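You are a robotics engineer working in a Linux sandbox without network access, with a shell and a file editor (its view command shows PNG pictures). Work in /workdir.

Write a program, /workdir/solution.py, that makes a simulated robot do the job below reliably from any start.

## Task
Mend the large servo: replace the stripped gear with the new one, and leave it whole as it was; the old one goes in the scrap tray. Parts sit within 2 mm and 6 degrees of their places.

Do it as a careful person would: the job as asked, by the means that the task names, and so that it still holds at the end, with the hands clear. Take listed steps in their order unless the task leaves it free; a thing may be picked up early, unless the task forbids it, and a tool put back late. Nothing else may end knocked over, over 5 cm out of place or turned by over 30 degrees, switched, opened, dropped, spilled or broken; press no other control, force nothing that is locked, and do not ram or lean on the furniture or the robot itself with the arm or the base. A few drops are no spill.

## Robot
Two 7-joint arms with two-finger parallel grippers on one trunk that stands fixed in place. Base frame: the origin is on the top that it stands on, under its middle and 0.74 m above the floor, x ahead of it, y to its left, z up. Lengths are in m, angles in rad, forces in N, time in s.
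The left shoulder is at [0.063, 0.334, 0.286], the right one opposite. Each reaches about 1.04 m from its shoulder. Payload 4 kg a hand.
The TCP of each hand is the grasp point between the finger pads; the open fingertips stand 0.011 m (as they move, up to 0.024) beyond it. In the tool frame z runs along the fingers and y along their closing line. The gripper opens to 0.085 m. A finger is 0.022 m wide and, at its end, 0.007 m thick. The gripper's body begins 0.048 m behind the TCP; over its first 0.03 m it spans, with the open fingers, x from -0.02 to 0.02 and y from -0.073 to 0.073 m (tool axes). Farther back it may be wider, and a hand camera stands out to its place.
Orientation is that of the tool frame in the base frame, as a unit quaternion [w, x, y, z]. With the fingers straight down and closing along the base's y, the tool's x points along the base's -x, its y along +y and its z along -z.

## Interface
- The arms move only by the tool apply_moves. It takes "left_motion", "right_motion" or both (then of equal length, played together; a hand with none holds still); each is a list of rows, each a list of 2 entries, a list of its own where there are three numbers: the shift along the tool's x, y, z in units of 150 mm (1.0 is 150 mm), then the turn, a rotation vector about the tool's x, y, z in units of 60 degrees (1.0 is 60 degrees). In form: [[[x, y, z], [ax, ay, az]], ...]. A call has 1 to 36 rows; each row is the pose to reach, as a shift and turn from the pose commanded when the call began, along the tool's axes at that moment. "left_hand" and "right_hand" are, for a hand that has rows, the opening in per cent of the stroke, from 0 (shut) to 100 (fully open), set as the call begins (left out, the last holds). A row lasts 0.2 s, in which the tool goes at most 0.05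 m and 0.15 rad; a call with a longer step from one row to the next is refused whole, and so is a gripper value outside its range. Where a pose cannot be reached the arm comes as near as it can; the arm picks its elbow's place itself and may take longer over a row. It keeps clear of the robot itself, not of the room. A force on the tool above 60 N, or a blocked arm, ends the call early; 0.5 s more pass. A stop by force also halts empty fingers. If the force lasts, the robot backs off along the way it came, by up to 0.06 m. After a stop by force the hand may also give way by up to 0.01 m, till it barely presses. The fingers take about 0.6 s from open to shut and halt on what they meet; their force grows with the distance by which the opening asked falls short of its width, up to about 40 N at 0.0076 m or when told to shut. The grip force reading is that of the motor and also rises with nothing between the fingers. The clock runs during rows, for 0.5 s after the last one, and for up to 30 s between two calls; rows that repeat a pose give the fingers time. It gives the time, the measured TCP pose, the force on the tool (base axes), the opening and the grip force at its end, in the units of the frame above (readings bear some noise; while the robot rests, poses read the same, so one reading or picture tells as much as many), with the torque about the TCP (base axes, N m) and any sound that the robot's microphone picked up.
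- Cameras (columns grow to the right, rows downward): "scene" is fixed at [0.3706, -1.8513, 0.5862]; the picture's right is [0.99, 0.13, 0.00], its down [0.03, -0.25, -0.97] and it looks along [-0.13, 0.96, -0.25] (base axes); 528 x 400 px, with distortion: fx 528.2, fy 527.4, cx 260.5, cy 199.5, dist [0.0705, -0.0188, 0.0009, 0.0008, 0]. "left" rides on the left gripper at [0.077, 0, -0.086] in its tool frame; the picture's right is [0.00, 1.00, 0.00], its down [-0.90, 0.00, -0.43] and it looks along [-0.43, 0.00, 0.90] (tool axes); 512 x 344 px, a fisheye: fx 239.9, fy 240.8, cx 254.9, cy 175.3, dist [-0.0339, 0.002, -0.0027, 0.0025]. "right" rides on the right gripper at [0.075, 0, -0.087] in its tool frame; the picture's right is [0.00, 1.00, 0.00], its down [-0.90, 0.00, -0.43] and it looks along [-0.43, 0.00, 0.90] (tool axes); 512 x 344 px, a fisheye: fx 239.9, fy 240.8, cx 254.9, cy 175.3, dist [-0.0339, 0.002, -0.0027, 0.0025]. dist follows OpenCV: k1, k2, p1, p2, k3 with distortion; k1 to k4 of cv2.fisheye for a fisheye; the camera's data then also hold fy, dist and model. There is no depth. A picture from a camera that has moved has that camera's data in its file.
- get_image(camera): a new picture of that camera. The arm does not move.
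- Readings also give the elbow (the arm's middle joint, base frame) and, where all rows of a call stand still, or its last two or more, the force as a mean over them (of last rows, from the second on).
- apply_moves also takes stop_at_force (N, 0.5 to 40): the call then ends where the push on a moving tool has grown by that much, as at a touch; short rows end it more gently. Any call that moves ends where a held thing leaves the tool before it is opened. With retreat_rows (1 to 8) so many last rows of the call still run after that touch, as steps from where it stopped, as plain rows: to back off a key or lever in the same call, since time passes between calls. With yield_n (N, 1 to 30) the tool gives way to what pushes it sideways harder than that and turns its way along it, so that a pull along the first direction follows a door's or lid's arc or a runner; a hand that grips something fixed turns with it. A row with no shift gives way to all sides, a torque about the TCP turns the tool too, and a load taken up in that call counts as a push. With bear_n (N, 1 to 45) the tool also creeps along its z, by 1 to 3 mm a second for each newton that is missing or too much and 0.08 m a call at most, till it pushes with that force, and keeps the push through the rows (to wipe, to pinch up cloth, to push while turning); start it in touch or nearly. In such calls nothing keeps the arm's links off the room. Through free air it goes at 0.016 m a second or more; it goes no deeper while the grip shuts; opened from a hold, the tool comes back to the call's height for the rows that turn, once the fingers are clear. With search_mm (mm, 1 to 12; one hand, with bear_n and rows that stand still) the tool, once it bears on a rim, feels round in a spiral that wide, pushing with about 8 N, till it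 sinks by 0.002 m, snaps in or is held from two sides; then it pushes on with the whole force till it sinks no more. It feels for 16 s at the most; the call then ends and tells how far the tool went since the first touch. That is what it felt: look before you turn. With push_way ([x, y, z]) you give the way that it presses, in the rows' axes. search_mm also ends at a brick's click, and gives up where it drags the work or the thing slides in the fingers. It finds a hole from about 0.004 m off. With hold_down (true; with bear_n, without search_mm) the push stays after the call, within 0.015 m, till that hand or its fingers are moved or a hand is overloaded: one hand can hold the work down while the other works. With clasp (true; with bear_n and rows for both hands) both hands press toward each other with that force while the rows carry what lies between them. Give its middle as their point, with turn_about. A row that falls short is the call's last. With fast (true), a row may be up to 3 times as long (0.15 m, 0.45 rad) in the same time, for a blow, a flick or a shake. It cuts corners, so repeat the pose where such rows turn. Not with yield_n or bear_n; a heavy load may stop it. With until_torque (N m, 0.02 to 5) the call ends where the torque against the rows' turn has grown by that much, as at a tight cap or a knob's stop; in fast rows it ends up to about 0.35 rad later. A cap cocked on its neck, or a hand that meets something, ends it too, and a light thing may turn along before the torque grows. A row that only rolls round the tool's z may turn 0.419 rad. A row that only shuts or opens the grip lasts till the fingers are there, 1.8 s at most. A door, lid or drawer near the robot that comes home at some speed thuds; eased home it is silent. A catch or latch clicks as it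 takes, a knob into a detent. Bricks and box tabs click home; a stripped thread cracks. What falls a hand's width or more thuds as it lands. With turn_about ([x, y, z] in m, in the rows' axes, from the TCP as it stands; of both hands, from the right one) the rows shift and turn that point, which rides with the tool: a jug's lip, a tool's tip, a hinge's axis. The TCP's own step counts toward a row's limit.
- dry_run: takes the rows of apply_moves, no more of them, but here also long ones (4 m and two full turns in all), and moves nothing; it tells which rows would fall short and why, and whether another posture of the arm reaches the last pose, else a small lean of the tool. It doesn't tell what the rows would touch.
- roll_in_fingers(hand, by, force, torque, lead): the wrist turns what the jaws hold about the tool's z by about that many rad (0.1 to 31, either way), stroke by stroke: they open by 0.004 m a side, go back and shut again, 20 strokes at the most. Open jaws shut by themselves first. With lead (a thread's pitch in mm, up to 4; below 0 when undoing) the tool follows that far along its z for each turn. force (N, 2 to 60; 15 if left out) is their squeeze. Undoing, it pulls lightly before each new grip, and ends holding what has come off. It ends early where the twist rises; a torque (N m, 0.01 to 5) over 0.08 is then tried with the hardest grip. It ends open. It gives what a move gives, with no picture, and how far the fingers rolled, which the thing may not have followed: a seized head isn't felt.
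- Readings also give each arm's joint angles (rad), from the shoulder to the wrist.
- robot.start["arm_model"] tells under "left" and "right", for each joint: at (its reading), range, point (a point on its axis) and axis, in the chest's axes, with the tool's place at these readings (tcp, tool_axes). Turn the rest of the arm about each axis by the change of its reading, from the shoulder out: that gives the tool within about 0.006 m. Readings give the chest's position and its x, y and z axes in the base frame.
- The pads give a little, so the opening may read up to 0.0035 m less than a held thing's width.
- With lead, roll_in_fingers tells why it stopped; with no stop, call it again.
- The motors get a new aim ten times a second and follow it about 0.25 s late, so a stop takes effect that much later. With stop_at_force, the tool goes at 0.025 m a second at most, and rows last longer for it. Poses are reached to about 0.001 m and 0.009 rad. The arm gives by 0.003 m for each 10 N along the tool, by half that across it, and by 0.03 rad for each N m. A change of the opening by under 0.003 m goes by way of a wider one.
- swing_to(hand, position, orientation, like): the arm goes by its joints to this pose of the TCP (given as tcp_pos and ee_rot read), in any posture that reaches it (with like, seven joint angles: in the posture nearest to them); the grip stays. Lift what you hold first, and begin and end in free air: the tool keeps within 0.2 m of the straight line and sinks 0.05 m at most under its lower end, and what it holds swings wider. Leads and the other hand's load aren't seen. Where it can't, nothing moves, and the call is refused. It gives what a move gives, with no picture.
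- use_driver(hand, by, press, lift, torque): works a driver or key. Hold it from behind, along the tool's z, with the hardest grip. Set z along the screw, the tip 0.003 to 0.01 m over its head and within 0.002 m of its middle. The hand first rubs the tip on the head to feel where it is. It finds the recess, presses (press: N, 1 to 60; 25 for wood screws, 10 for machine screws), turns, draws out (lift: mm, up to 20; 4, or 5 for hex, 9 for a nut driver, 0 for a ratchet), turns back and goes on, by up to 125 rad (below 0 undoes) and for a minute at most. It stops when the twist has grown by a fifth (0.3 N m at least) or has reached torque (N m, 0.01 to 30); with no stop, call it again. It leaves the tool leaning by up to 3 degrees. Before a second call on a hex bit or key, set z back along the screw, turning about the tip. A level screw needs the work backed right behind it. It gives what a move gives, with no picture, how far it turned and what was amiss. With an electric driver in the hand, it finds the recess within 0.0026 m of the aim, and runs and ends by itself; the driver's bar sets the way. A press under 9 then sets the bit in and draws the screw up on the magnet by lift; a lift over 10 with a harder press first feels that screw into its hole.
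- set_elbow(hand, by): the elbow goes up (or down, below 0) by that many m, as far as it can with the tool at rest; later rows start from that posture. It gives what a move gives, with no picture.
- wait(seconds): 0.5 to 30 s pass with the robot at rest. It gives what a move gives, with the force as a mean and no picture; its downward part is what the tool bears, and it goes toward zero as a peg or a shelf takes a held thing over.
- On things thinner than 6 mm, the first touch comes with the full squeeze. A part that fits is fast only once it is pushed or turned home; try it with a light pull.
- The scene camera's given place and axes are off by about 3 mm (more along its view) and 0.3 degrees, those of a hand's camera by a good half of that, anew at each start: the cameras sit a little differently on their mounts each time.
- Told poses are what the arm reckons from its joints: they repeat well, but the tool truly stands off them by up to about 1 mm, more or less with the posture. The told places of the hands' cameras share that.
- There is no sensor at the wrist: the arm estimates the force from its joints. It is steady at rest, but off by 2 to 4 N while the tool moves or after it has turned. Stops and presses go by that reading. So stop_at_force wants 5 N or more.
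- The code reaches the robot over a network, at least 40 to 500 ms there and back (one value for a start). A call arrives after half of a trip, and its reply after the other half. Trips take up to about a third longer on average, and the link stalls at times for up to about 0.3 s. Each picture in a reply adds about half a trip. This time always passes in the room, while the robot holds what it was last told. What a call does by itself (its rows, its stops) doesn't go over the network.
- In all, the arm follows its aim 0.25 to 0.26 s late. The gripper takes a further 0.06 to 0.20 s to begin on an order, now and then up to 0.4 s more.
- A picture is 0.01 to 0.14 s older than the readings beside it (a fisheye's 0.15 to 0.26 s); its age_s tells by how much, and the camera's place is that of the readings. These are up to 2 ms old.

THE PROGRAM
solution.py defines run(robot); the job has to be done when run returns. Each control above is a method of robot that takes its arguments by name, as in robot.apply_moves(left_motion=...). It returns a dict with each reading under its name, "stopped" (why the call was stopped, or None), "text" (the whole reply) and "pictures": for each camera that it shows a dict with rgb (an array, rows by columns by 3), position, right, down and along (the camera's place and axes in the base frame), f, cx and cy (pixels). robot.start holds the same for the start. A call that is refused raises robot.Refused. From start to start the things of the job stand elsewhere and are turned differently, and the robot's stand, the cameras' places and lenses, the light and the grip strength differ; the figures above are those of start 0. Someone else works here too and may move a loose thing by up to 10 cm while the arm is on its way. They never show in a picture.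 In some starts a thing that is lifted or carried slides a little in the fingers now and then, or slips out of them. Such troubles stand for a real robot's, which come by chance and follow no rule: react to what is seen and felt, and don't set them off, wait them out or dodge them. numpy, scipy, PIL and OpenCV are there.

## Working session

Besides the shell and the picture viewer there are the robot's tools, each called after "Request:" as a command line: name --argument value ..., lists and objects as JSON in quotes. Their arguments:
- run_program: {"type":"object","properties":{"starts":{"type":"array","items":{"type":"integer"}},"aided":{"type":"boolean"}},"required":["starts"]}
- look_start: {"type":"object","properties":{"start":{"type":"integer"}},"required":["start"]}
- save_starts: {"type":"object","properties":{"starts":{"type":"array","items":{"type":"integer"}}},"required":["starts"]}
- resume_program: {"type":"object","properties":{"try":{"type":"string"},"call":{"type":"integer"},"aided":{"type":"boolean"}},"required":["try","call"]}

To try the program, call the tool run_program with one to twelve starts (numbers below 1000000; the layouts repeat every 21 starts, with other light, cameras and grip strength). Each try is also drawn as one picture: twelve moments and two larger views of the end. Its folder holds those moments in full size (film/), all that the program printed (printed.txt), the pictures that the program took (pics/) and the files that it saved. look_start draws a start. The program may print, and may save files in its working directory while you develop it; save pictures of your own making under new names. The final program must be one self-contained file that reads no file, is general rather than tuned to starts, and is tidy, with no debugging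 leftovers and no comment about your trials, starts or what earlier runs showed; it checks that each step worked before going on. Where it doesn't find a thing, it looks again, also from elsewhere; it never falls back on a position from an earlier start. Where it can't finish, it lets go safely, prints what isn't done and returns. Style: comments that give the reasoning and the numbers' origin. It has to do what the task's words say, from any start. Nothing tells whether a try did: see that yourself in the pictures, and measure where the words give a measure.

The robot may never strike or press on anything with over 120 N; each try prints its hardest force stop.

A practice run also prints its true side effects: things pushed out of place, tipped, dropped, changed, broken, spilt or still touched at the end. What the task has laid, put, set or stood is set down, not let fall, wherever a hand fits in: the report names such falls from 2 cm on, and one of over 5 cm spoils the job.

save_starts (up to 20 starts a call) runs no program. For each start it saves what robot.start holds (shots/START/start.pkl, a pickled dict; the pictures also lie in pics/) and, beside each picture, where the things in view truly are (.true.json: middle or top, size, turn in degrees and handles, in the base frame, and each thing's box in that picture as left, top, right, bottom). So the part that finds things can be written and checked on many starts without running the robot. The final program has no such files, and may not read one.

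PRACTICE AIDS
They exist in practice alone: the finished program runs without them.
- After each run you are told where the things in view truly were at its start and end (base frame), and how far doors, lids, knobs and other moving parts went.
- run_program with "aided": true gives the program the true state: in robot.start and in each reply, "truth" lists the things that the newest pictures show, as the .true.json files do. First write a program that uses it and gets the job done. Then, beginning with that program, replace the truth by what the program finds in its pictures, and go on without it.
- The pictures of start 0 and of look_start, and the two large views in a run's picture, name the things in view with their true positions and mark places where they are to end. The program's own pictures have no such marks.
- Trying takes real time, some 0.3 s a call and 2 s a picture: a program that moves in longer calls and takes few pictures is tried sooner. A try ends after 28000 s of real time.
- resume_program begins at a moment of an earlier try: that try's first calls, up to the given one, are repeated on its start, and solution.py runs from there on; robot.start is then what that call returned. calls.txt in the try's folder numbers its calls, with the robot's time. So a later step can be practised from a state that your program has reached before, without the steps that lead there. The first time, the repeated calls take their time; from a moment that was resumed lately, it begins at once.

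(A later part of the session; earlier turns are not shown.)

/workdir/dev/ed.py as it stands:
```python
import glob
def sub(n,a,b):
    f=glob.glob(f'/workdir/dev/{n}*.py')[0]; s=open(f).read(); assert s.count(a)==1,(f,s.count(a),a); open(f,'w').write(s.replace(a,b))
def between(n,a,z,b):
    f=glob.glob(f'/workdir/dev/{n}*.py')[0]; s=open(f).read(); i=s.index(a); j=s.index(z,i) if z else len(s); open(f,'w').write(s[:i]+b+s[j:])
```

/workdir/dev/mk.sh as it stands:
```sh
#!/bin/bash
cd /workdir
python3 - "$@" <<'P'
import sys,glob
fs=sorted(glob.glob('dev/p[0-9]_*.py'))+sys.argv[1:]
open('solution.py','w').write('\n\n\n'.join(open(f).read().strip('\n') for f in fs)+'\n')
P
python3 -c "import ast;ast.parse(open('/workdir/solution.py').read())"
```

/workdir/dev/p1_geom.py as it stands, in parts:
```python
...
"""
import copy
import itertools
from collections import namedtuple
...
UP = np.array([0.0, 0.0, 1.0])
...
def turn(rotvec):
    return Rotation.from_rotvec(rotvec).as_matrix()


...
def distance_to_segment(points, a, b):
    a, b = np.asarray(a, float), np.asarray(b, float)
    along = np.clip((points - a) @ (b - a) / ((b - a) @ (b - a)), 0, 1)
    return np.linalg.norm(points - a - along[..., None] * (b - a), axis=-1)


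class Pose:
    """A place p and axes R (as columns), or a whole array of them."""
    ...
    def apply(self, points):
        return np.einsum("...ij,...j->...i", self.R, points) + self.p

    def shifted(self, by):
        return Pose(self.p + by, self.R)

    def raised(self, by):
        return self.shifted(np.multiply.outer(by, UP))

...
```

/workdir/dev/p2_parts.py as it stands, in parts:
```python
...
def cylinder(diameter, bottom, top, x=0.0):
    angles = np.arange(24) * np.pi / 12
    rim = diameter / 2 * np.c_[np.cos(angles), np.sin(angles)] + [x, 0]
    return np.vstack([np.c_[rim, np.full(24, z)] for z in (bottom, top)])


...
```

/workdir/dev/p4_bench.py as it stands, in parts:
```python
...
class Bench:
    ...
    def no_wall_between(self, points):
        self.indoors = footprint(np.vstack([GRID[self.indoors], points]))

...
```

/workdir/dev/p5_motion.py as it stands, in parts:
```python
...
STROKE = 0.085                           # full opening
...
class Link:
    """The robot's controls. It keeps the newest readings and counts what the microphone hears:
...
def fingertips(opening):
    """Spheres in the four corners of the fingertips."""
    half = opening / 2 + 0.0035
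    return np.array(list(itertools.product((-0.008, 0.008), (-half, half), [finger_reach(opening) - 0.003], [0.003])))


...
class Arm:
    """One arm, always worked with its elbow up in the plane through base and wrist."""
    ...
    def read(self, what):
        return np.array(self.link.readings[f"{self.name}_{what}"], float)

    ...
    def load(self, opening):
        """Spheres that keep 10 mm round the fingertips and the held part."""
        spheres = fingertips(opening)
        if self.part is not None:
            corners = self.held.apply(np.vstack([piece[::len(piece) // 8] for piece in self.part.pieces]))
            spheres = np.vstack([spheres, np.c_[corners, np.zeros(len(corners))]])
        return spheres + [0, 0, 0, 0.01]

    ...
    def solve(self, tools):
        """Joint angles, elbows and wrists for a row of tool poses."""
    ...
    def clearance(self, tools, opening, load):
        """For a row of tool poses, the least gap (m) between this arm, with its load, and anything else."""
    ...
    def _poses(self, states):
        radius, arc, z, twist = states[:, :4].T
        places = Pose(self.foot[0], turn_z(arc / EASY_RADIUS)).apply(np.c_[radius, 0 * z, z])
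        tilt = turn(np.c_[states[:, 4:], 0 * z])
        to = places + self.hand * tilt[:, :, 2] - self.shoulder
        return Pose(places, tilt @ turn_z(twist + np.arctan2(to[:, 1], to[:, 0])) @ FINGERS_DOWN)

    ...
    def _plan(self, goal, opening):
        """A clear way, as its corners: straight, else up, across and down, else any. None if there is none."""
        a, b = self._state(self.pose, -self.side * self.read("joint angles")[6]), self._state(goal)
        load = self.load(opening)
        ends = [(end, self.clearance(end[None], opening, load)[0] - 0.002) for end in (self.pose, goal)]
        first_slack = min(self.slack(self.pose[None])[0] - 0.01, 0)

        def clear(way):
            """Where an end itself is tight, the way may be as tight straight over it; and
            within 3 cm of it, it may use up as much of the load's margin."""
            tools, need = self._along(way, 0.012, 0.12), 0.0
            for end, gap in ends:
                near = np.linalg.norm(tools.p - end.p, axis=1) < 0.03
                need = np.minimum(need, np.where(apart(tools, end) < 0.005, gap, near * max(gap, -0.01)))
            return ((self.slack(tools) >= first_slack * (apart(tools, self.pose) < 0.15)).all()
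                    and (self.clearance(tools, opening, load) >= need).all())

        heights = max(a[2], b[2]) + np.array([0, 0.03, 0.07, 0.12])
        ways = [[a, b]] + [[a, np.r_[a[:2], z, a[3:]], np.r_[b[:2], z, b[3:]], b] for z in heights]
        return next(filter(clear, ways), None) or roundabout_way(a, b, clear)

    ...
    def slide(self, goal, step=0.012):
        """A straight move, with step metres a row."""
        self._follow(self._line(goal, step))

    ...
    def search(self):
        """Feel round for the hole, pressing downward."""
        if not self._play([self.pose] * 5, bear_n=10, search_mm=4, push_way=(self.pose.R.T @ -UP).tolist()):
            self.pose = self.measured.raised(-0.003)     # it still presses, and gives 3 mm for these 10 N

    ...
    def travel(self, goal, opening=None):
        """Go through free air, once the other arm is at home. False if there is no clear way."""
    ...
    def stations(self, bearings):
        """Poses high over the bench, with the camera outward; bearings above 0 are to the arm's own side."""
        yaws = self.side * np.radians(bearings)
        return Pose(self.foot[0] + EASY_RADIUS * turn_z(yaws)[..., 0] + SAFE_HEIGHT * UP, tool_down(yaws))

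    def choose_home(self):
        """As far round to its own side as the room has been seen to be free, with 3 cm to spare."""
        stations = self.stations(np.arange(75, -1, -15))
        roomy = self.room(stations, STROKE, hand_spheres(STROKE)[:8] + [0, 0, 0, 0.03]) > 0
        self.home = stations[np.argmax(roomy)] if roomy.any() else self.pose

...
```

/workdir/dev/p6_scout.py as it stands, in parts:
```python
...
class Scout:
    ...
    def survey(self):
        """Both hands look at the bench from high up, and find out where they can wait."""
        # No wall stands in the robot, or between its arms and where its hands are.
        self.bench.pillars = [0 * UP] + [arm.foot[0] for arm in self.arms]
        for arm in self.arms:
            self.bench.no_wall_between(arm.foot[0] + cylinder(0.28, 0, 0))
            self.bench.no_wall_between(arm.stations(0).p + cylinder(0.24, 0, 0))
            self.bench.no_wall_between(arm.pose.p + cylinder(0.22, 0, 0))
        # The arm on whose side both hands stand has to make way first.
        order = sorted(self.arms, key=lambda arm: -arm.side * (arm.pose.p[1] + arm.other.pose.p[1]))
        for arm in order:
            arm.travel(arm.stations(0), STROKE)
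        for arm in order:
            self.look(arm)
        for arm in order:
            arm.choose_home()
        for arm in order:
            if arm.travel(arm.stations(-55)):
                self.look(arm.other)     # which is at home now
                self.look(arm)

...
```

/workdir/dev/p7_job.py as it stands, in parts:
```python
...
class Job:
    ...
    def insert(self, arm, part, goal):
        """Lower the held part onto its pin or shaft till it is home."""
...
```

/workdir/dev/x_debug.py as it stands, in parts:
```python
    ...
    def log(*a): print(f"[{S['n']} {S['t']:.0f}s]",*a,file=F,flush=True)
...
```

```bash
cd /workdir
cat > dev/starts.py <<'E'
exec(open('/workdir/dev/off.py').read())
def job(S):
    class R: start=S; Refused=Exception
    J=Job(R); B=J.bench
    B.pillars=[0*UP]+[a.foot[0] for a in J.arms]
    for a in J.arms:
        B.no_wall_between(a.foot[0]+cylinder(.28,0,0)); B.no_wall_between(a.stations(0).p+cylinder(.24,0,0)); B.no_wall_between(a.pose.p+cylinder(.22,0,0))
    return J
if __name__=='__main__':
  for d in sorted(os.listdir('shots'),key=lambda d:(int(d)%21,int(d))):
    S=load(f'shots/{d}/start.pkl'); J=job(S)
    for A in sorted(J.arms,key=lambda arm:-arm.side*(arm.pose.p[1]+arm.other.pose.p[1])):
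        q=A.read('joint angles'); w=A._plan(A.stations(0),STROKE); c=A.solve(A.pose[None]); e=np.linalg.norm(c[1][0]-A.read('elbow'))
        if w is None or len(w)>2 or q[1]<.1 or abs(q[2])>1.25 or e>.2: print(d,int(d)%21,A.name,A.pose.p,q,'twist %.2f elbow off %.2f'%(c[0][0,6],e),'way',w and len(w))
        A.pose=A.home=A.stations(0); J.link.readings.update({A.name+'_tcp_pos':A.pose.p,A.name+'_elbow':A.solve(A.pose[None])[1][0]})
E
python3 dev/starts.py; grep -n "swing" -B2 -A8 dev/lib0.py | head -60; grep -h "set_elbow" runs/01[4-9]*/log.txt | head -12 | cut -c1-150
```

```text
0 0 right [ 0.41 -0.47  0.27] [ 0.17  0.24  0.71  1.76 -0.16  1.2  -2.56] twist -2.75 elbow off 0.05 way 4
4200 0 left [ 0.54 -0.09  0.28] [ 0.72  0.86  0.02  0.62 -0.01  1.66  2.43] twist 2.43 elbow off 0.01 way 3
22 1 left [0.41 0.35 0.37] [-1.03  0.63 -1.76  1.52  0.62  1.72  2.48] twist -3.08 elbow off 0.24 way 2
4201 1 left [0.47 0.49 0.28] [ 0.2   0.4   0.84  1.57 -0.3   1.3  -2.47] twist -2.77 elbow off 0.09 way 4
4264 1 right [ 0.46 -0.06  0.28] [ 0.42  0.45 -0.28  1.38  0.12  1.33  2.44] twist 2.54 elbow off 0.04 way 4
2 2 left [0.21 0.78 0.29] [-1.06  0.41  0.3   1.4  -0.12  1.35 -1.77] twist -1.88 elbow off 0.03 way 4
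2 2 right [0.37 0.06 0.29] [ 0.91  0.47  0.02  1.31 -0.01  1.36  2.26] twist 2.25 elbow off 0.00 way 4
4202 2 left [0.17 0.66 0.33] [-0.96  0.1   0.33  1.68 -0.03  1.38 -1.85] twist -1.89 elbow off 0.01 way 4
4223 2 left [0.17 0.66 0.35] [-0.85  0.09  0.45  1.62 -0.04  1.44 -1.83] twist -1.89 elbow off 0.01 way 4
4244 2 left [0.17 0.66 0.32] [-0.87  0.1   0.44  1.71 -0.04  1.35 -1.82] twist -1.88 elbow off 0.01 way 5
4244 2 right [0.37 0.06 0.25] [ 0.9   0.49  0.02  1.4  -0.01  1.25  2.26] twist 2.25 elbow off 0.00 way 4
3 3 left [0.47 0.27 0.27] [-0.41  0.39 -0.77  1.63  0.28  1.24  2.73] twist 3.00 elbow off 0.09 way 4
4203 3 right [ 0.45 -0.09  0.28] [ 0.2   0.44 -0.53  1.46  0.22  1.3   2.4 ] twist 2.59 elbow off 0.07 way 4
4 4 right [ 0.4  -0.22  0.36] [-0.64  0.34 -1.31  1.52  0.33  1.52  2.47] twist 2.83 elbow off 0.12 way 2
4204 4 right [ 0.4  -0.23  0.35] [-0.68  0.33 -1.32  1.57  0.32  1.49  2.49] twist 2.84 elbow off 0.12 way 2
5 5 right [ 0.43 -0.17  0.27] [-0.16  0.35 -0.78  1.66  0.26  1.24  2.47] twist 2.73 elbow off 0.08 way 4
4205 5 right [ 0.47 -0.28  0.28] [-0.69  0.59 -1.32  1.61  0.58  1.4   2.44] twist 3.02 elbow off 0.19 way 2
4206 6 right [ 0.37 -0.48  0.35] [ 0.03  0.07  0.53  1.66 -0.04  1.42 -2.63] twist -2.69 elbow off 0.01 way 2
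7 7 left [0.51 0.34 0.28] [ 0.66  0.52  1.1   1.53 -0.46  1.38 -2.67] twist -3.12 elbow off 0.13 way 4
4207 7 left [0.47 0.27 0.31] [-0.65  0.56 -1.31  1.51  0.55  1.48  2.48] twist 3.00 elbow off 0.17 way 2
4228 7 left [0.44 0.32 0.29] [-0.87  0.65 -1.53  1.67  0.65  1.47  2.41] twist 3.10 elbow off 0.22 way 2
4249 7 left [0.44 0.31 0.27] [-0.85  0.64 -1.48  1.7   0.65  1.41  2.42] twist 3.10 elbow off 0.22 way 4
4249 7 right [ 0.44 -0.12  0.28] [ 0.08  0.41 -0.62  1.53  0.24  1.28  2.41] twist 2.64 elbow off 0.07 way 4
4270 7 left [0.46 0.28 0.35] [-0.68  0.49 -1.28  1.45  0.47  1.55  2.56] twist 3.02 elbow off 0.15 way 2
8 8 right [ 0.45 -0.1   0.28] [ 0.15  0.41 -0.55  1.49  0.22  1.31  2.42] twist 2.62 elbow off 0.07 way 4
4208 8 left [0.47 0.28 0.28] [ 2.36 -0.73  1.56  1.65  0.74  1.52  2.29] twist 3.01 elbow off 0.24 way 2
4208 8 right [ 0.42 -0.18  0.28] [-0.22  0.33 -0.81  1.66  0.25  1.26  2.49] twist 2.75 elbow off 0.08 way 4
4210 10 left [0.46 0.29 0.32] [-0.72  0.54 -1.34  1.53  0.52  1.48  2.52] twist 3.04 elbow off 0.17 way 2
4210 10 right [ 0.44 -0.15  0.27] [-0.01  0.37 -0.64  1.6   0.23  1.25  2.46] twist 2.69 elbow off 0.07 way 4
11 11 left [0.54 0.41 0.28] [ 0.2   0.47  0.58  1.4  -0.26  1.35 -2.75] twist -2.98 elbow off 0.06 way 4
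4211 11 left [0.39 0.25 0.37] [ 2.19 -0.5   1.35  1.62  0.49  1.63  2.3 ] twist 2.89 elbow off 0.19 way 2
2112 12 left [0.4  0.37 0.31] [ 1.89 -0.61  1.37  1.79  0.6   1.5   2.54] twist -3.02 elbow off 0.23 way None
4212 12 left [0.47 0.48 0.28] [ 0.32  0.45  1.    1.58 -0.38  1.33 -2.41] twist -2.80 elbow off 0.11 way 4
4233 12 left [0.48 0.58 0.28] [-0.16  0.48  0.62  1.38 -0.28  1.36 -2.35] twist -2.60 elbow off 0.07 way 4
4214 14 left [0.34 0.16 0.37] [ 0.2   0.06 -0.37  1.59  0.02  1.49  2.57] twist 2.59 elbow off 0.01 way 2
16 16 right [ 0.43 -0.17  0.27] [-0.16  0.36 -0.78  1.65  0.27  1.24  2.46] twist 2.72 elbow off 0.08 way 4
4238 17 left [0.43 0.33 0.3 ] [-0.94  0.55 -1.48  1.66  0.55  1.45  2.55] twist 3.14 elbow off 0.19 way 2
4238 17 right [ 0.45 -0.07  0.27] [ 0.34  0.45 -0.38  1.43  0.17  1.3   2.41] twist 2.55 elbow off 0.05 way 4
4218 18 left [0.34 0.17 0.37] [ 0.37  0.02 -0.15  1.65  0.    1.48  2.62] twist 2.62 elbow off 0.01 way 2
19 19 left [0.5  0.43 0.27] [ 0.48  0.57  1.18  1.52 -0.53  1.41 -2.42] twist -2.92 elbow off 0.15 way 4
4219 19 left [0.44 0.32 0.27] [-0.86  0.49 -1.29  1.72  0.49  1.31  2.6 ] twist 3.12 elbow off 0.16 way 2
4240 19 left [0.36 0.29 0.37] [-1.03  0.59 -1.92  1.67  0.55  1.68  2.25] twist 3.00 elbow off 0.24 way 2
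4240 19 right [ 0.38 -0.04  0.27] [ 0.65  0.33 -0.14  1.57  0.05  1.24  2.35] twist 2.39 elbow off 0.02 way 4
4282 19 left [0.42 0.34 0.29] [-1.01  0.55 -1.51  1.72  0.56  1.41  2.56] twist -3.10 elbow off 0.20 way 2
35-        if s.last['stopped'] or np.linalg.norm(s.pos-p)>.012: s.sync()
36-        return s.last
37:    def swing(s,p,R,like=None):
38-        kw={} if like is None else dict(like=list(like))
39:        s.last=s.r.swing_to(hand=s.n,position=list(map(float,p)),orientation=list(map(float,R2q(R))),**kw)
40:        s.p=np.array(p,float); s.R=R.copy(); s.show('swing'); print(s.last[s.n+'_joint angles'])
41-    def pic(s,name=None,cam=None):
42-        o=s.r.get_image(camera=cam or s.n)
43-        P=o['pictures'][cam or s.n]
44-        if name:
45-            P=dict(P); P['tcp']=np.array(o.get(s.n+'_tcp_pos',s.pos)); P['R']=q2R(o.get(s.n+'_ee_rot',R2q(s.rot))); P['truth']=o.get('truth'); P['w']=s.last[s.n+'_grip_width']
46-            pickle.dump(P,open(name+'.pkl','wb'))
47-        return P
48-    def camto(s,c,R,**kw):
--
79-        return q,np.linalg.norm(e)
80-def _sw(s,p,R):
81:    q,e=Kin(s.r.start,s.n).ik(np.array(p),R); print('ik',q.round(2),e); s.swing(p,R,q)
82-Arm.sw=_sw
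83-def tr(P,names=('gear','wheel')):
84-    for t in P.get('truth') or []:
85-        if any(n in t['name'] for n in names) and 'holder' not in t['name']: print('   ',t['name'],t['centre'],t['size'],t['yaw'],t['tilt'],t['foot_top_z'],{k:v for k,v in t.items() if k not in('name','centre','size','yaw','tilt','foot_top_z','box')})
[8 25s]    set_elbow [0.724, -0.229, 1.855, 1.731, 0.225, 1.351, -0.218] [0.1504, -0.6684, 0.32] []
[28 70s]    set_elbow [1.306, 0.686, -0.225, 1.634, 0.192, 0.843, 2.576] [0.1199, -0.1599, 0.0948] []
[31 80s]    set_elbow [1.728, 0.625, 0.45, 1.606, -0.316, 0.981, -1.175] [0.12, -0.1601, 0.14] []
[46 114s]    set_elbow [1.614, 0.695, 0.284, 1.367, -0.197, 1.105, -1.56] [0.1234, -0.2141, 0.1576] []
[8 24s]    set_elbow [0.756, -0.204, 1.915, 1.73, 0.199, 1.347, -0.185] [0.1501, 0.6677, 0.3207] []
[18 46s]    set_elbow [1.173, 0.379, -0.105, 1.96, 0.051, 0.806, 2.361] [0.1764, 0.0313, 0.15] []
[25 60s]    set_elbow [1.529, 0.681, 0.002, 1.613, -0.003, 0.852, 1.093] [0.0799, 0.1696, 0.0955] []
[11 32s]    set_elbow [1.243, 0.452, -0.374, 1.745, 0.41, 1.141, 0.819] [0.1521, 0.0611, 0.1913] []
[26 69s]    set_elbow [1.276, 0.435, -0.113, 2.135, 0.084, 0.574, 1.695] [0.13, 0.0097, 0.0953] []
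[29 80s]    set_elbow [1.775, 0.353, 0.525, 2.093, -0.255, 0.756, -2.136] [0.1302, 0.01, 0.1401] []
[79 181s]    set_elbow [1.136, 0.499, -0.271, 2.073, 0.108, 0.651, 1.4] [0.1206, 0.0113, 0.0883] []
[87 196s]    set_elbow [1.361, 0.464, 0.339, 2.096, -0.26, 0.62, -1.888] [0.2202, -0.0049, 0.0949] []
```

```bash
cd /workdir && cat > dev/fk.py <<'E'
exec(open('/workdir/dev/starts.py').read().split("if __name__")[0])
def fk(S,name,q):
    m=S['arm_model'][name]; T=Pose(0*UP)
    for at,p,ax,a in zip(m['at'],m['point'],m['axis'],q):
        R=turn(np.array(ax)*(a-at)); T=T*Pose(np.array(p)-R@p,R)
    return (T*Pose(m['tcp'],np.array(m['tool_axes']).T)).shifted(S['chest position'])
if __name__=='__main__':
  out=[]
  for d in sorted(os.listdir('shots'),key=int):
    S=load(f'shots/{d}/start.pkl'); J=job(S)
    for A in J.arms:
        q=A.read('joint angles'); G=A.stations(0); g=A.solve(G[None])[0][0]
        T=[fk(S,A.name,x) for x in np.linspace(q,g,21)]; P=np.array([t.p for t in T])
        low=min(t.apply(fingertips(STROKE)[:,:3])[:,2].min()-.003 for t in T)
        out.append((distance_to_segment(P,A.pose.p,G.p).max(),d,A.name,q,'start z %.3f lowest tip %.3f xmax %.3f end err %.3f tilt %.2f'%(P[0,2],low,P[:,0].max(),np.linalg.norm(P[-1]-G.p),max(np.pi-t.tilt for t in T))))
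  for o in sorted(out,key=lambda o:-o[0])[:16]: print('%.3f'%o[0],*o[1:])
E
python3 dev/fk.py
cat > dev/x_flip.py <<'E'
def _test(robot):
    J=Job(robot)
    S0=Arm.slack
    def slack(s,tools): return S0(s,tools) if s.home is not None else np.maximum(S0(s,tools),0.001)
    Arm.slack=slack
    C=Link.call
    def call(s,c,**k):
        r=C(s,c,**k)
        if c not in('get_image','dry_run'): log('Q',c,s.readings['left_joint angles'],s.readings['left_elbow'],s.readings['left_tcp_pos'])
        return r
    Link.call=call
    J.scout.survey()
    A=[a for a in J.arms if a.name=='left'][0]
    for b in (-55,0,75):
        A.travel(A.stations(b))
    print(J.link.readings['left_joint angles'])
E
bash dev/mk.sh dev/x_debug.py dev/x_flip.py
```

```text
0.115 4208 left [ 2.36 -0.73  1.56  1.65  0.74  1.52  2.29] start z 0.280 lowest tip 0.269 xmax 0.468 end err 0.001 tilt 0.31
0.097 2112 left [ 1.89 -0.61  1.37  1.79  0.6   1.5   2.54] start z 0.307 lowest tip 0.296 xmax 0.420 end err 0.001 tilt 0.23
0.085 2 left [-1.06  0.41  0.3   1.4  -0.12  1.35 -1.77] start z 0.291 lowest tip 0.280 xmax 0.431 end err 0.001 tilt 0.02
0.071 4200 left [ 0.72  0.86  0.02  0.62 -0.01  1.66  2.43] start z 0.279 lowest tip 0.267 xmax 0.557 end err 0.001 tilt 0.00
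0.068 4223 left [-0.85  0.09  0.45  1.62 -0.04  1.44 -1.83] start z 0.354 lowest tip 0.309 xmax 0.420 end err 0.002 tilt 0.01
0.068 4244 left [-0.87  0.1   0.44  1.71 -0.04  1.35 -1.82] start z 0.325 lowest tip 0.309 xmax 0.420 end err 0.001 tilt 0.00
0.067 4202 left [-0.96  0.1   0.33  1.68 -0.03  1.38 -1.85] start z 0.333 lowest tip 0.309 xmax 0.420 end err 0.001 tilt 0.00
0.064 4211 left [ 2.19 -0.5   1.35  1.62  0.49  1.63  2.3 ] start z 0.370 lowest tip 0.309 xmax 0.420 end err 0.001 tilt 0.20
0.063 0 left [ 0.68  0.81  0.01  0.68 -0.    1.65  2.46] start z 0.293 lowest tip 0.282 xmax 0.554 end err 0.001 tilt 0.00
0.062 4240 left [-1.03  0.59 -1.92  1.67  0.55  1.68  2.25] start z 0.366 lowest tip 0.266 xmax 0.420 end err 0.001 tilt 0.24
0.059 6 left [ 0.78  0.63  0.01  0.74 -0.    1.77  2.37] start z 0.378 lowest tip 0.309 xmax 0.497 end err 0.001 tilt 0.00
0.058 4215 left [ 0.77  0.62  0.    0.76 -0.    1.76  2.37] start z 0.378 lowest tip 0.309 xmax 0.496 end err 0.002 tilt 0.00
0.058 15 left [ 0.91  0.48  0.    1.02 -0.    1.65  2.23] start z 0.375 lowest tip 0.309 xmax 0.456 end err 0.001 tilt 0.00
0.052 4244 right [ 0.9   0.49  0.02  1.4  -0.01  1.25  2.26] start z 0.248 lowest tip 0.237 xmax 0.451 end err 0.001 tilt 0.00
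0.052 42 left [ 0.77  0.57  0.07  0.84 -0.04  1.72  2.43] start z 0.378 lowest tip 0.309 xmax 0.491 end err 0.001 tilt 0.01
0.051 2 right [ 0.91  0.47  0.02  1.31 -0.01  1.36  2.26] start z 0.286 lowest tip 0.275 xmax 0.450 end err 0.001 tilt 0.00
```

Request:
run_program --starts '[2112,4208,4211,4240]' --aided true

```text
start 2112: the program ran to its end; ended at 51 s after 23 calls; force stops 0; side effects: none; picture: runs/029_start2112/film.png
truly, at the start (base frame, m): new gear middle [0.056, 0.134, 0.014], turned 162.0 degrees; gear cover middle [0.127, 0.08, 0.062], turned -90.0 degrees; drive wheel middle [0.127, 0.064, 0.086], turned -90.0 degrees; scrap top [0.144, -0.131, 0.004], turned -71.0 degrees; leaflet middle [0.366, 0.165, 0.133], turned -82.0 degrees; trackball ball middle [0.261, -0.119, 0.025], turned 173.0 degrees; small dish middle [0.261, -0.119, 0.011], turned -91.0 degrees; small dish middle [0.177, 0.47, 0.011], turned -90.0 degrees; puzzle piece middle [0.167, 0.568, 0.009], turned 179.0 degrees; scrap tray middle [0.144, -0.131, 0.012], turned -71.0 degrees
truly, at the end (base frame, m): new gear middle [0.056, 0.134, 0.014], turned 162.0 degrees; gear cover middle [0.127, 0.08, 0.062], turned -90.0 degrees; drive wheel middle [0.127, 0.064, 0.086], turned -90.0 degrees; scrap top [0.144, -0.131, 0.004], turned -71.0 degrees; position card middle [0.416, -0.385, 0.124], turned -90.0 degrees; puzzle piece middle [0.167, 0.665, 0.009], turned -88.0 degrees; puzzle piece middle [0.167, 0.568, 0.009], turned 179.0 degrees; puzzle piece middle [0.027, 0.665, 0.009], turned -93.0 degrees; puzzle piece middle [0.027, 0.568, 0.009], turned -1.0 degrees; small dish middle [0.177, 0.47, 0.011], turned -90.0 degrees; puzzle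 piece middle [0.027, 0.471, 0.009], turned -177.0 degrees
[1.271, -0.133, 2.574, 1.696, 0.072, 1.333, -0.019]

start 4208: the program ran to its end; ended at 49 s after 23 calls; force stops 0; side effects: none; picture: runs/029_start4208/film.png
truly, at the start (base frame, m): new gear middle [0.204, 0.071, 0.008], turned -47.0 degrees; gear cover middle [0.127, 0.03, 0.062], turned -90.0 degrees; drive wheel middle [0.127, 0.014, 0.086], turned -90.0 degrees; scrap top [0.11, -0.124, 0.004], turned -65.0 degrees; leaflet middle [0.446, 0.055, 0.133], turned -92.0 degrees; trackball ball middle [0.281, -0.053, 0.025], turned 150.0 degrees; position card middle [0.416, -0.435, 0.124], turned -90.0 degrees; small dish middle [0.281, -0.053, 0.011], turned -113.0 degrees; scrap tray middle [0.11, -0.124, 0.012], turned -65.0 degrees; small dish middle [0.177, 0.42, 0.011], turned -90.0 degrees; gear holder middle [0.13, 0.189, 0.011], turned -104.0 degrees
truly, at the end (base frame, m): new gear middle [0.204, 0.071, 0.008], turned -47.0 degrees; gear cover middle [0.127, 0.03, 0.062], turned -90.0 degrees; drive wheel middle [0.127, 0.014, 0.086], turned -90.0 degrees; scrap top [0.11, -0.124, 0.004], turned -65.0 degrees; position card middle [0.416, -0.435, 0.124], turned -90.0 degrees; puzzle piece middle [0.167, 0.615, 0.009], turned -88.0 degrees; puzzle piece middle [0.027, 0.615, 0.009], turned -93.0 degrees; puzzle piece middle [0.167, 0.518, 0.009], turned 179.0 degrees; puzzle piece middle [0.027, 0.518, 0.009], turned -1.0 degrees; small dish middle [0.177, 0.42, 0.011], turned -90.0 degrees; puzzle piece middle [0.027, 0.421, 0.009], turned -177.0 degrees
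[1.279, -0.136, 2.585, 1.695, 0.068, 1.332, -0.014]

start 4211: the program ran to its end; ended at 55 s after 23 calls; force stops 0; side effects: none; picture: runs/029_start4211/film.png
truly, at the start (base frame, m): new gear middle [0.124, 0.007, 0.011], turned 0.0 degrees; gear cover middle [0.177, 0.03, 0.062], turned -90.0 degrees; drive wheel middle [0.177, 0.014, 0.086], turned -90.0 degrees; scrap top [0.274, 0.076, 0.004], turned -76.0 degrees; leaflet middle [0.449, 0.009, 0.133], turned -89.0 degrees; trackball ball middle [0.24, -0.15, 0.025], turned -177.0 degrees; small dish middle [0.24, -0.15, 0.011], turned -80.0 degrees; position card middle [0.466, -0.435, 0.124], turned -90.0 degrees; scrap tray middle [0.274, 0.076, 0.012], turned -76.0 degrees; small dish middle [0.227, 0.42, 0.011], turned -90.0 degrees
truly, at the end (base frame, m): new gear middle [0.124, 0.007, 0.011], turned 0.0 degrees; gear cover middle [0.177, 0.03, 0.062], turned -90.0 degrees; drive wheel middle [0.177, 0.014, 0.086], turned -90.0 degrees; scrap top [0.274, 0.076, 0.004], turned -76.0 degrees; position card middle [0.466, -0.435, 0.124], turned -90.0 degrees; puzzle piece middle [0.217, 0.615, 0.009], turned -88.0 degrees; puzzle piece middle [0.077, 0.615, 0.009], turned -93.0 degrees; puzzle piece middle [0.217, 0.518, 0.009], turned 179.0 degrees; puzzle piece middle [0.077, 0.518, 0.009], turned -1.0 degrees; puzzle piece middle [0.077, 0.421, 0.009], turned -177.0 degrees; small dish middle [0.227, 0.42, 0.011], turned -90.0 degrees
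[1.281, -0.138, 2.581, 1.695, 0.073, 1.33, -0.021]

start 4240: the program ran to its end; ended at 54 s after 22 calls; force stops 0; side effects: none; picture: runs/029_start4240/film.png
truly, at the start (base frame, m): new gear middle [0.252, 0.128, 0.008], turned -12.0 degrees; gear cover middle [0.177, 0.08, 0.062], turned -90.0 degrees; drive wheel middle [0.177, 0.064, 0.086], turned -90.0 degrees; scrap top [0.127, -0.073, 0.004], turned -85.0 degrees; leaflet middle [0.486, 0.084, 0.133], turned -92.0 degrees; trackball ball middle [0.252, -0.093, 0.025], turned -177.0 degrees; small dish middle [0.252, -0.093, 0.011], turned -80.0 degrees; scrap tray middle [0.127, -0.073, 0.012], turned -85.0 degrees; position card middle [0.466, -0.385, 0.124], turned -90.0 degrees; small dish middle [0.227, 0.47, 0.011], turned -90.0 degrees
truly, at the end (base frame, m): new gear middle [0.252, 0.128, 0.008], turned -12.0 degrees; gear cover middle [0.177, 0.08, 0.062], turned -90.0 degrees; drive wheel middle [0.177, 0.064, 0.086], turned -90.0 degrees; scrap top [0.127, -0.073, 0.004], turned -85.0 degrees; position card middle [0.466, -0.385, 0.124], turned -90.0 degrees; puzzle piece middle [0.077, 0.665, 0.009], turned -93.0 degrees; puzzle piece middle [0.217, 0.665, 0.009], turned -88.0 degrees; puzzle piece middle [0.217, 0.568, 0.009], turned 179.0 degrees; puzzle piece middle [0.077, 0.568, 0.009], turned -1.0 degrees; puzzle piece middle [0.077, 0.471, 0.009], turned -177.0 degrees; small dish middle [0.227, 0.47, 0.011], turned -90.0 degrees
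[-0.386, 0.195, 1.131, 1.703, -0.183, 1.358, 0.239]
```

```bash
cd /workdir && for n in 2112 4208 4211 4240; do echo == $n; grep " Q \|TROUBLE" runs/026_start$n/log.txt | uniq -f4 | cut -c1-170; done
```

```text
== 2112
== 4208
== 4211
== 4240grep: runs/026_start2112/log.txt: No such file or directory
grep: runs/026_start4208/log.txt: No such file or directory
grep: runs/026_start4211/log.txt: No such file or directory
grep: runs/026_start4240/log.txt: No such file or directory
```

```bash
cd /workdir && for n in 2112 4208 4211 4240; do echo == $n; grep " Q \|TROUBLE" runs/029_start$n/log.txt | uniq -f4 | cut -c1-170; done
```

```text
== 2112
[1 3s] Q apply_moves [1.96, -0.265, 1.805, 1.749, 0.262, 1.339, 1.492] [0.112, 0.4221, 0.693] [0.4092, 0.3508, 0.3129]
[2 4s] Q set_elbow [2.051, -0.192, 1.986, 1.749, 0.18, 1.318, 1.6] [0.1071, 0.3901, 0.7] [0.4092, 0.3509, 0.3129]
[3 8s] Q apply_moves [2.346, -0.166, 2.274, 1.698, 0.133, 1.339, -0.096] [0.117, 0.3652, 0.702] [0.4199, 0.3301, 0.3199]
[4 11s] Q apply_moves [2.344, -0.166, 2.272, 1.7, 0.131, 1.339, -0.094] [0.1161, 0.3649, 0.702] [0.4199, 0.3302, 0.3199]
[5 15s] Q apply_moves [2.344, -0.166, 2.272, 1.7, 0.133, 1.339, -0.096] [0.1161, 0.3649, 0.702] [0.4199, 0.3301, 0.3199]
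[8 18s] Q apply_moves [2.344, -0.166, 2.272, 1.698, 0.133, 1.339, -0.096] [0.1169, 0.3651, 0.7021] [0.4199, 0.3301, 0.3199]
[9 21s] Q apply_moves [3.039, -0.297, 1.829, 1.703, 0.293, 1.375, -0.3] [0.1779, 0.3291, 0.69] [0.2662, 0.035, 0.3193]
[10 22s] Q set_elbow [3.039, -0.297, 1.829, 1.703, 0.293, 1.374, -0.3] [0.1779, 0.3291, 0.69] [0.2663, 0.0351, 0.3194]
[13 26s] Q apply_moves [2.04, -0.18, 2.175, 1.703, 0.154, 1.34, -0.12] [0.1049, 0.3859, 0.701] [0.4102, 0.412, 0.3196]
[14 29s] Q apply_moves [1.295, -0.134, 2.599, 1.691, 0.072, 1.337, -0.017] [0.0621, 0.386, 0.7031] [0.1526, 0.6776, 0.3208]
[15 33s] Q apply_moves [1.295, -0.134, 2.597, 1.691, 0.072, 1.337, -0.017] [0.0621, 0.386, 0.7031] [0.1525, 0.6776, 0.3207]
[18 38s] Q apply_moves [1.293, -0.134, 2.597, 1.691, 0.072, 1.337, -0.017] [0.0621, 0.386, 0.7031] [0.1527, 0.6775, 0.3207]
[19 41s] Q apply_moves [2.084, -0.202, 2.072, 1.702, 0.185, 1.347, -0.166] [0.112, 0.3921, 0.6992] [0.417, 0.3721, 0.3203]
[20 44s] Q apply_moves [3.026, -0.311, 1.796, 1.705, 0.311, 1.381, -0.321] [0.1829, 0.3309, 0.6879] [0.2654, 0.0349, 0.3197]
[21 45s] Q set_elbow [3.065, -0.262, 1.895, 1.705, 0.257, 1.363, -0.255] [0.1639, 0.3241, 0.6942] [0.2657, 0.0351, 0.3198]
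[22 48s] Q apply_moves [2.197, -0.201, 2.072, 1.703, 0.18, 1.344, -0.159] [0.1181, 0.385, 0.699] [0.4196, 0.3299, 0.3201]
[23 51s] Q apply_moves [1.271, -0.133, 2.574, 1.696, 0.072, 1.333, -0.019] [0.0611, 0.385, 0.703] [0.1524, 0.677, 0.3205]
== 4208
[1 3s] Q apply_moves [2.26, -0.408, 1.862, 1.684, 0.403, 1.347, 1.229] [0.173, 0.4461, 0.674] [0.447, 0.3026, 0.2988]
[2 4s] Q set_elbow [2.412, -0.293, 2.169, 1.679, 0.251, 1.3, 1.408] [0.1569, 0.396, 0.6899] [0.4472, 0.3031, 0.2987]
[3 8s] Q apply_moves [2.491, -0.141, 2.464, 1.698, 0.091, 1.332, -0.04] [0.114, 0.3502, 0.703] [0.42, 0.3301, 0.32]
[4 11s] Q apply_moves [2.491, -0.141, 2.464, 1.698, 0.091, 1.332, -0.038] [0.114, 0.3502, 0.703] [0.4201, 0.3301, 0.32]
[5 14s] Q apply_moves [2.491, -0.141, 2.463, 1.698, 0.091, 1.332, -0.04] [0.114, 0.3502, 0.703] [0.4201, 0.3301, 0.32]
[8 17s] Q apply_moves [2.491, -0.141, 2.463, 1.698, 0.091, 1.332, -0.04] [0.114, 0.3502, 0.703] [0.4201, 0.3299, 0.32]
[9 20s] Q apply_moves [3.028, -0.278, 1.838, 1.71, 0.278, 1.361, -0.279] [0.1701, 0.329, 0.692] [0.2658, 0.0355, 0.3194]
[10 20s] Q set_elbow [3.028, -0.278, 1.838, 1.712, 0.276, 1.36, -0.279] [0.1701, 0.329, 0.692] [0.2661, 0.0357, 0.3194]
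[13 24s] Q apply_moves [2.08, -0.176, 2.217, 1.698, 0.147, 1.34, -0.112] [0.1068, 0.382, 0.701] [0.4111, 0.4107, 0.3199]
[14 28s] Q apply_moves [1.326, -0.136, 2.634, 1.691, 0.065, 1.333, -0.007] [0.0641, 0.3872, 0.7031] [0.154, 0.6779, 0.3197]
[15 32s] Q apply_moves [1.325, -0.136, 2.634, 1.691, 0.065, 1.333, -0.007] [0.0639, 0.3861, 0.7031] [0.1537, 0.678, 0.3199]
[18 36s] Q apply_moves [1.325, -0.136, 2.634, 1.691, 0.065, 1.333, -0.007] [0.0639, 0.3861, 0.7031] [0.1538, 0.6779, 0.3199]
[19 39s] Q apply_moves [2.077, -0.202, 2.065, 1.705, 0.185, 1.342, -0.166] [0.111, 0.392, 0.699] [0.4174, 0.3724, 0.3196]
[20 42s] Q apply_moves [3.016, -0.304, 1.794, 1.71, 0.307, 1.372, -0.314] [0.181, 0.3318, 0.6889] [0.2661, 0.0354, 0.3195]
[21 43s] Q set_elbow [3.056, -0.257, 1.892, 1.709, 0.253, 1.356, -0.248] [0.162, 0.325, 0.6939] [0.2663, 0.0354, 0.3195]
[22 46s] Q apply_moves [2.21, -0.197, 2.094, 1.703, 0.171, 1.342, -0.147] [0.1181, 0.3831, 0.6999] [0.4198, 0.3306, 0.3196]
[23 49s] Q apply_moves [1.279, -0.136, 2.585, 1.695, 0.068, 1.332, -0.014] [0.0611, 0.3859, 0.7029] [0.1532, 0.6781, 0.3203]
== 4211
[1 3s] Q apply_moves [2.114, -0.223, 1.777, 1.662, 0.225, 1.44, 1.339] [0.1161, 0.398, 0.6979] [0.4053, 0.2835, 0.3475]
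[2 7s] Q apply_moves [2.285, -0.18, 2.196, 1.698, 0.147, 1.342, -0.113] [0.1181, 0.3728, 0.7009] [0.4202, 0.3301, 0.3199]
[7 17s] Q apply_moves [2.285, -0.182, 2.196, 1.698, 0.147, 1.342, -0.113] [0.1181, 0.3728, 0.7009] [0.4202, 0.3299, 0.3199]
[8 20s] Q apply_moves [3.023, -0.288, 1.82, 1.709, 0.284, 1.365, -0.291] [0.175, 0.33, 0.6909] [0.2657, 0.0347, 0.32]
[9 22s] Q set_elbow [3.023, -0.288, 1.822, 1.709, 0.284, 1.365, -0.29] [0.175, 0.33, 0.6909] [0.266, 0.0349, 0.32]
[12 26s] Q apply_moves [2.037, -0.175, 2.178, 1.705, 0.147, 1.337, -0.115] [0.1041, 0.384, 0.7011] [0.4102, 0.4123, 0.3203]
[13 29s] Q apply_moves [1.288, -0.134, 2.592, 1.696, 0.07, 1.332, -0.019] [0.062, 0.385, 0.7031] [0.1531, 0.6769, 0.3199]
[14 33s] Q apply_moves [1.288, -0.134, 2.592, 1.696, 0.072, 1.332, -0.019] [0.062, 0.385, 0.7031] [0.1533, 0.6768, 0.3199]
[17 39s] Q apply_moves [1.288, -0.134, 2.592, 1.696, 0.072, 1.332, -0.019] [0.062, 0.385, 0.7031] [0.1532, 0.6769, 0.32]
[18 42s] Q apply_moves [2.08, -0.201, 2.073, 1.705, 0.18, 1.344, -0.159] [0.111, 0.3912, 0.6991] [0.417, 0.3724, 0.3197]
[19 45s] Q apply_moves [3.025, -0.305, 1.805, 1.703, 0.304, 1.375, -0.316] [0.1812, 0.3309, 0.6889] [0.2662, 0.0344, 0.3199]
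[20 47s] Q set_elbow [3.056, -0.265, 1.885, 1.703, 0.258, 1.361, -0.251] [0.1651, 0.3251, 0.6932] [0.2662, 0.0345, 0.3199]
[21 50s] Q apply_moves [2.206, -0.194, 2.094, 1.703, 0.168, 1.342, -0.143] [0.1169, 0.3822, 0.7] [0.4192, 0.3307, 0.3203]
[22 53s] Q apply_moves [1.279, -0.134, 2.585, 1.695, 0.072, 1.333, -0.016] [0.0611, 0.3852, 0.7032] [0.1521, 0.6773, 0.3204]
[23 55s] Q apply_moves [1.281, -0.138, 2.581, 1.695, 0.073, 1.33, -0.021] [0.061, 0.3871, 0.703] [0.1536, 0.6781, 0.3192]
== 4240
[1 3s] Q apply_moves [-1.089, 0.281, -1.457, 1.667, 0.279, 1.445, 1.304] [0.101, 0.433, 0.692] [0.3873, 0.3051, 0.3454]
[2 4s] Q set_elbow [-1.044, 0.216, -1.333, 1.665, 0.211, 1.426, 1.389] [0.0929, 0.4079, 0.698] [0.3878, 0.305, 0.345]
[3 8s] Q apply_moves [-0.696, 0.209, -0.84, 1.656, 0.157, 1.346, -0.164] [0.119, 0.3891, 0.6981] [0.42, 0.3307, 0.3199]
[4 11s] Q apply_moves [-0.696, 0.209, -0.84, 1.656, 0.157, 1.346, -0.164] [0.119, 0.3891, 0.6981] [0.42, 0.3306, 0.32]
[5 15s] Q apply_moves [-0.696, 0.209, -0.84, 1.656, 0.157, 1.346, -0.164] [0.119, 0.3891, 0.6981] [0.4201, 0.3305, 0.32]
[8 18s] Q apply_moves [-0.721, 0.216, -0.873, 1.656, 0.168, 1.347, -0.175] [0.1189, 0.3919, 0.6978] [0.4201, 0.3306, 0.3199]
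[9 20s] Q apply_moves [0.049, 0.304, -1.183, 1.656, 0.288, 1.372, -0.312] [0.181, 0.3331, 0.689] [0.2658, 0.0361, 0.32]
[10 24s] Q set_elbow [0.967, 0.126, 0.012, 1.682, 0.0, 1.332, 0.005] [0.0949, 0.289, 0.703] [0.2661, 0.0362, 0.32]
[13 28s] Q apply_moves [0.295, 0.134, 0.616, 1.695, -0.082, 1.339, 0.106] [0.1189, 0.3193, 0.702] [0.4104, 0.4115, 0.3198]
[14 31s] Q apply_moves [-0.391, 0.187, 1.107, 1.705, -0.169, 1.351, 0.218] [0.1339, 0.37, 0.6979] [0.153, 0.6776, 0.3201]
[15 35s] Q apply_moves [-0.391, 0.187, 1.107, 1.705, -0.168, 1.351, 0.218] [0.1339, 0.37, 0.6979] [0.1535, 0.6774, 0.3202]
[18 40s] Q apply_moves [-0.389, 0.187, 1.107, 1.705, -0.168, 1.351, 0.218] [0.1339, 0.37, 0.6979] [0.1537, 0.6774, 0.3203]
[19 44s] Q apply_moves [0.361, 0.131, 0.562, 1.693, -0.07, 1.335, 0.093] [0.1171, 0.3149, 0.7031] [0.4176, 0.3743, 0.3202]
[20 47s] Q apply_moves [1.018, 0.127, 0.072, 1.679, -0.01, 1.335, 0.016] [0.093, 0.2869, 0.7029] [0.266, 0.035, 0.3201]
[21 50s] Q apply_moves [0.419, 0.129, 0.49, 1.691, -0.065, 1.337, 0.084] [0.1151, 0.312, 0.703] [0.42, 0.3304, 0.3198]
[22 54s] Q apply_moves [-0.386, 0.195, 1.131, 1.703, -0.183, 1.358, 0.239] [0.1381, 0.371, 0.6968] [0.1523, 0.6782, 0.3202]
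```

```bash
cd /workdir && python3 - <<'E'
import sys; sys.path.insert(0,'dev')
from ed import *
sub('p5','''        first_slack = min(self.slack(self.pose[None])[0] - 0.01, 0)
''','''        first_slack = min(self.slack(self.pose[None])[0] - 0.01, 0)
        if abs(a[3]) > np.pi:            # with its elbow aside, the arm may start with over half a turn to unwind
            first_slack = min(first_slack, self.slack(self._poses(np.r_[a[:3], np.pi, a[4:]][None]))[0] - 0.01)
''')
sub('p5','''    def choose_home(self):''','''    def take_station(self):
        """From wherever it starts to the station straight ahead, in the posture that solve() assumes."""
        station = self.stations(0)
        if self.travel(station, STROKE) and self.read("joint angles")[1] < 0:
            # The shoulder is flipped over, which costs reach and which no rows undo.
            # A swing by the joints does; it may sink by 0.05 m.
            high = station.raised(0.04)
            self.slide(high)
            with contextlib.suppress(Trouble):       # refused: it works on with the reach that it has
                self.link.call("swing_to", hand=self.name, position=high.p.tolist(),
                               orientation=self.read("ee_rot").tolist(), like=self.solve(high[None])[0][0].tolist())
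                self.pose = self.measured
            self.travel(station)

    def choose_home(self):''')
sub('p6','''            arm.travel(arm.stations(0), STROKE)
''','''            arm.take_station()
''')
sub('p1','import copy\n','import contextlib\nimport copy\n')
E
python3 dev/starts.py | grep -c None
python3 - <<'E'
__name__='x'
exec(open('/workdir/dev/fk.py').read().split("if __name__==")[0])
S=load('shots/2112/start.pkl'); J=job(S); A=J.arms[0]; g=A.solve(A.stations(0)[None])[0][0]
for q in ([2.344, -0.166, 2.272, 1.7, 0.133, 1.339, -0.096],[2.491, -0.141, 2.464, 1.698, 0.091, 1.332, -0.04]):
    P=np.array([fk(S,'left',x).p for x in np.linspace(q,g,21)]); print(P.min(0)*1000,P.max(0)*1000)
import re
for f in sorted(glob.glob('runs/02[01]*/log.txt')):
    q=[float(m[1]) for l in open(f) if (m:=re.search(r' q (\S+) ',l))]; print(f[5:18],min(q),end='; ')
# jittered starts
rng=np.random.default_rng(0); bad=0;N=0
for d in sorted(os.listdir('shots'),key=int):
  S0=load(f'shots/{d}/start.pkl')
  for k in range(6):
    S=dict(S0)
    for n in('left','right'):
        p=np.array(S[n+'_tcp_pos'])+rng.uniform(-.05,.05,3); p[2]=rng.uniform(.24,.39); S[n+'_tcp_pos']=p
    if np.linalg.norm((S['left_tcp_pos']-S['right_tcp_pos'])[:2])<.24: continue
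    J=job(S); N+=1
    for A in sorted(J.arms,key=lambda arm:-arm.side*(arm.pose.p[1]+arm.other.pose.p[1])):
        if A._plan(A.stations(0),STROKE) is None: bad+=1; print('\nNONE',d,A.name,A.pose.p,A.other.pose.p,A.slack(A.pose[None]),A.solve(A.pose[None])[0],A.clearance(A.pose[None],STROKE,A.load(STROKE)),end=''); continue
        A.pose=A.stations(0); J.link.readings.update({A.name+'_tcp_pos':A.pose.p,A.name+'_elbow':A.solve(A.pose[None])[1][0]})
print('\n',bad,'of',N)
E
ls runs/025_start2134/pics | grep png | cut -c1-5 | tr '\n' ' '
```

```text
0
[418.31 327.98 319.83] [420.35 332.38 365.89]
[419.94 328.17 319.83] [421.33 331.75 364.08]
020_start168/ 0.12; 020_start170/ 0.05; 020_start173/ 0.06; 020_start176/ 0.06; 020_start178/ 0.07; 020_start180/ 0.04; 020_start184/ 0.05; 020_start187/ -0.28; 000_l 000_r 000_s 007_l 008_r 012_r 013_l 020_l 021_r 026_r 031_r 036_r 039_r 044_r 048_r 051_r 057_r 065_r 069_r 086_r 103_r 118_r 127_r 135_r 138_r 141_r 156_r 165_r 168_r 171_r 177_r 181_r 196_r 199_r 204_r 208_r 211_r 226_r 245_r 264_r 268_r 271_r Traceback (most recent call last):
  File "<stdin>", line 8, in <module>
ValueError: min() iterable argument is empty
```

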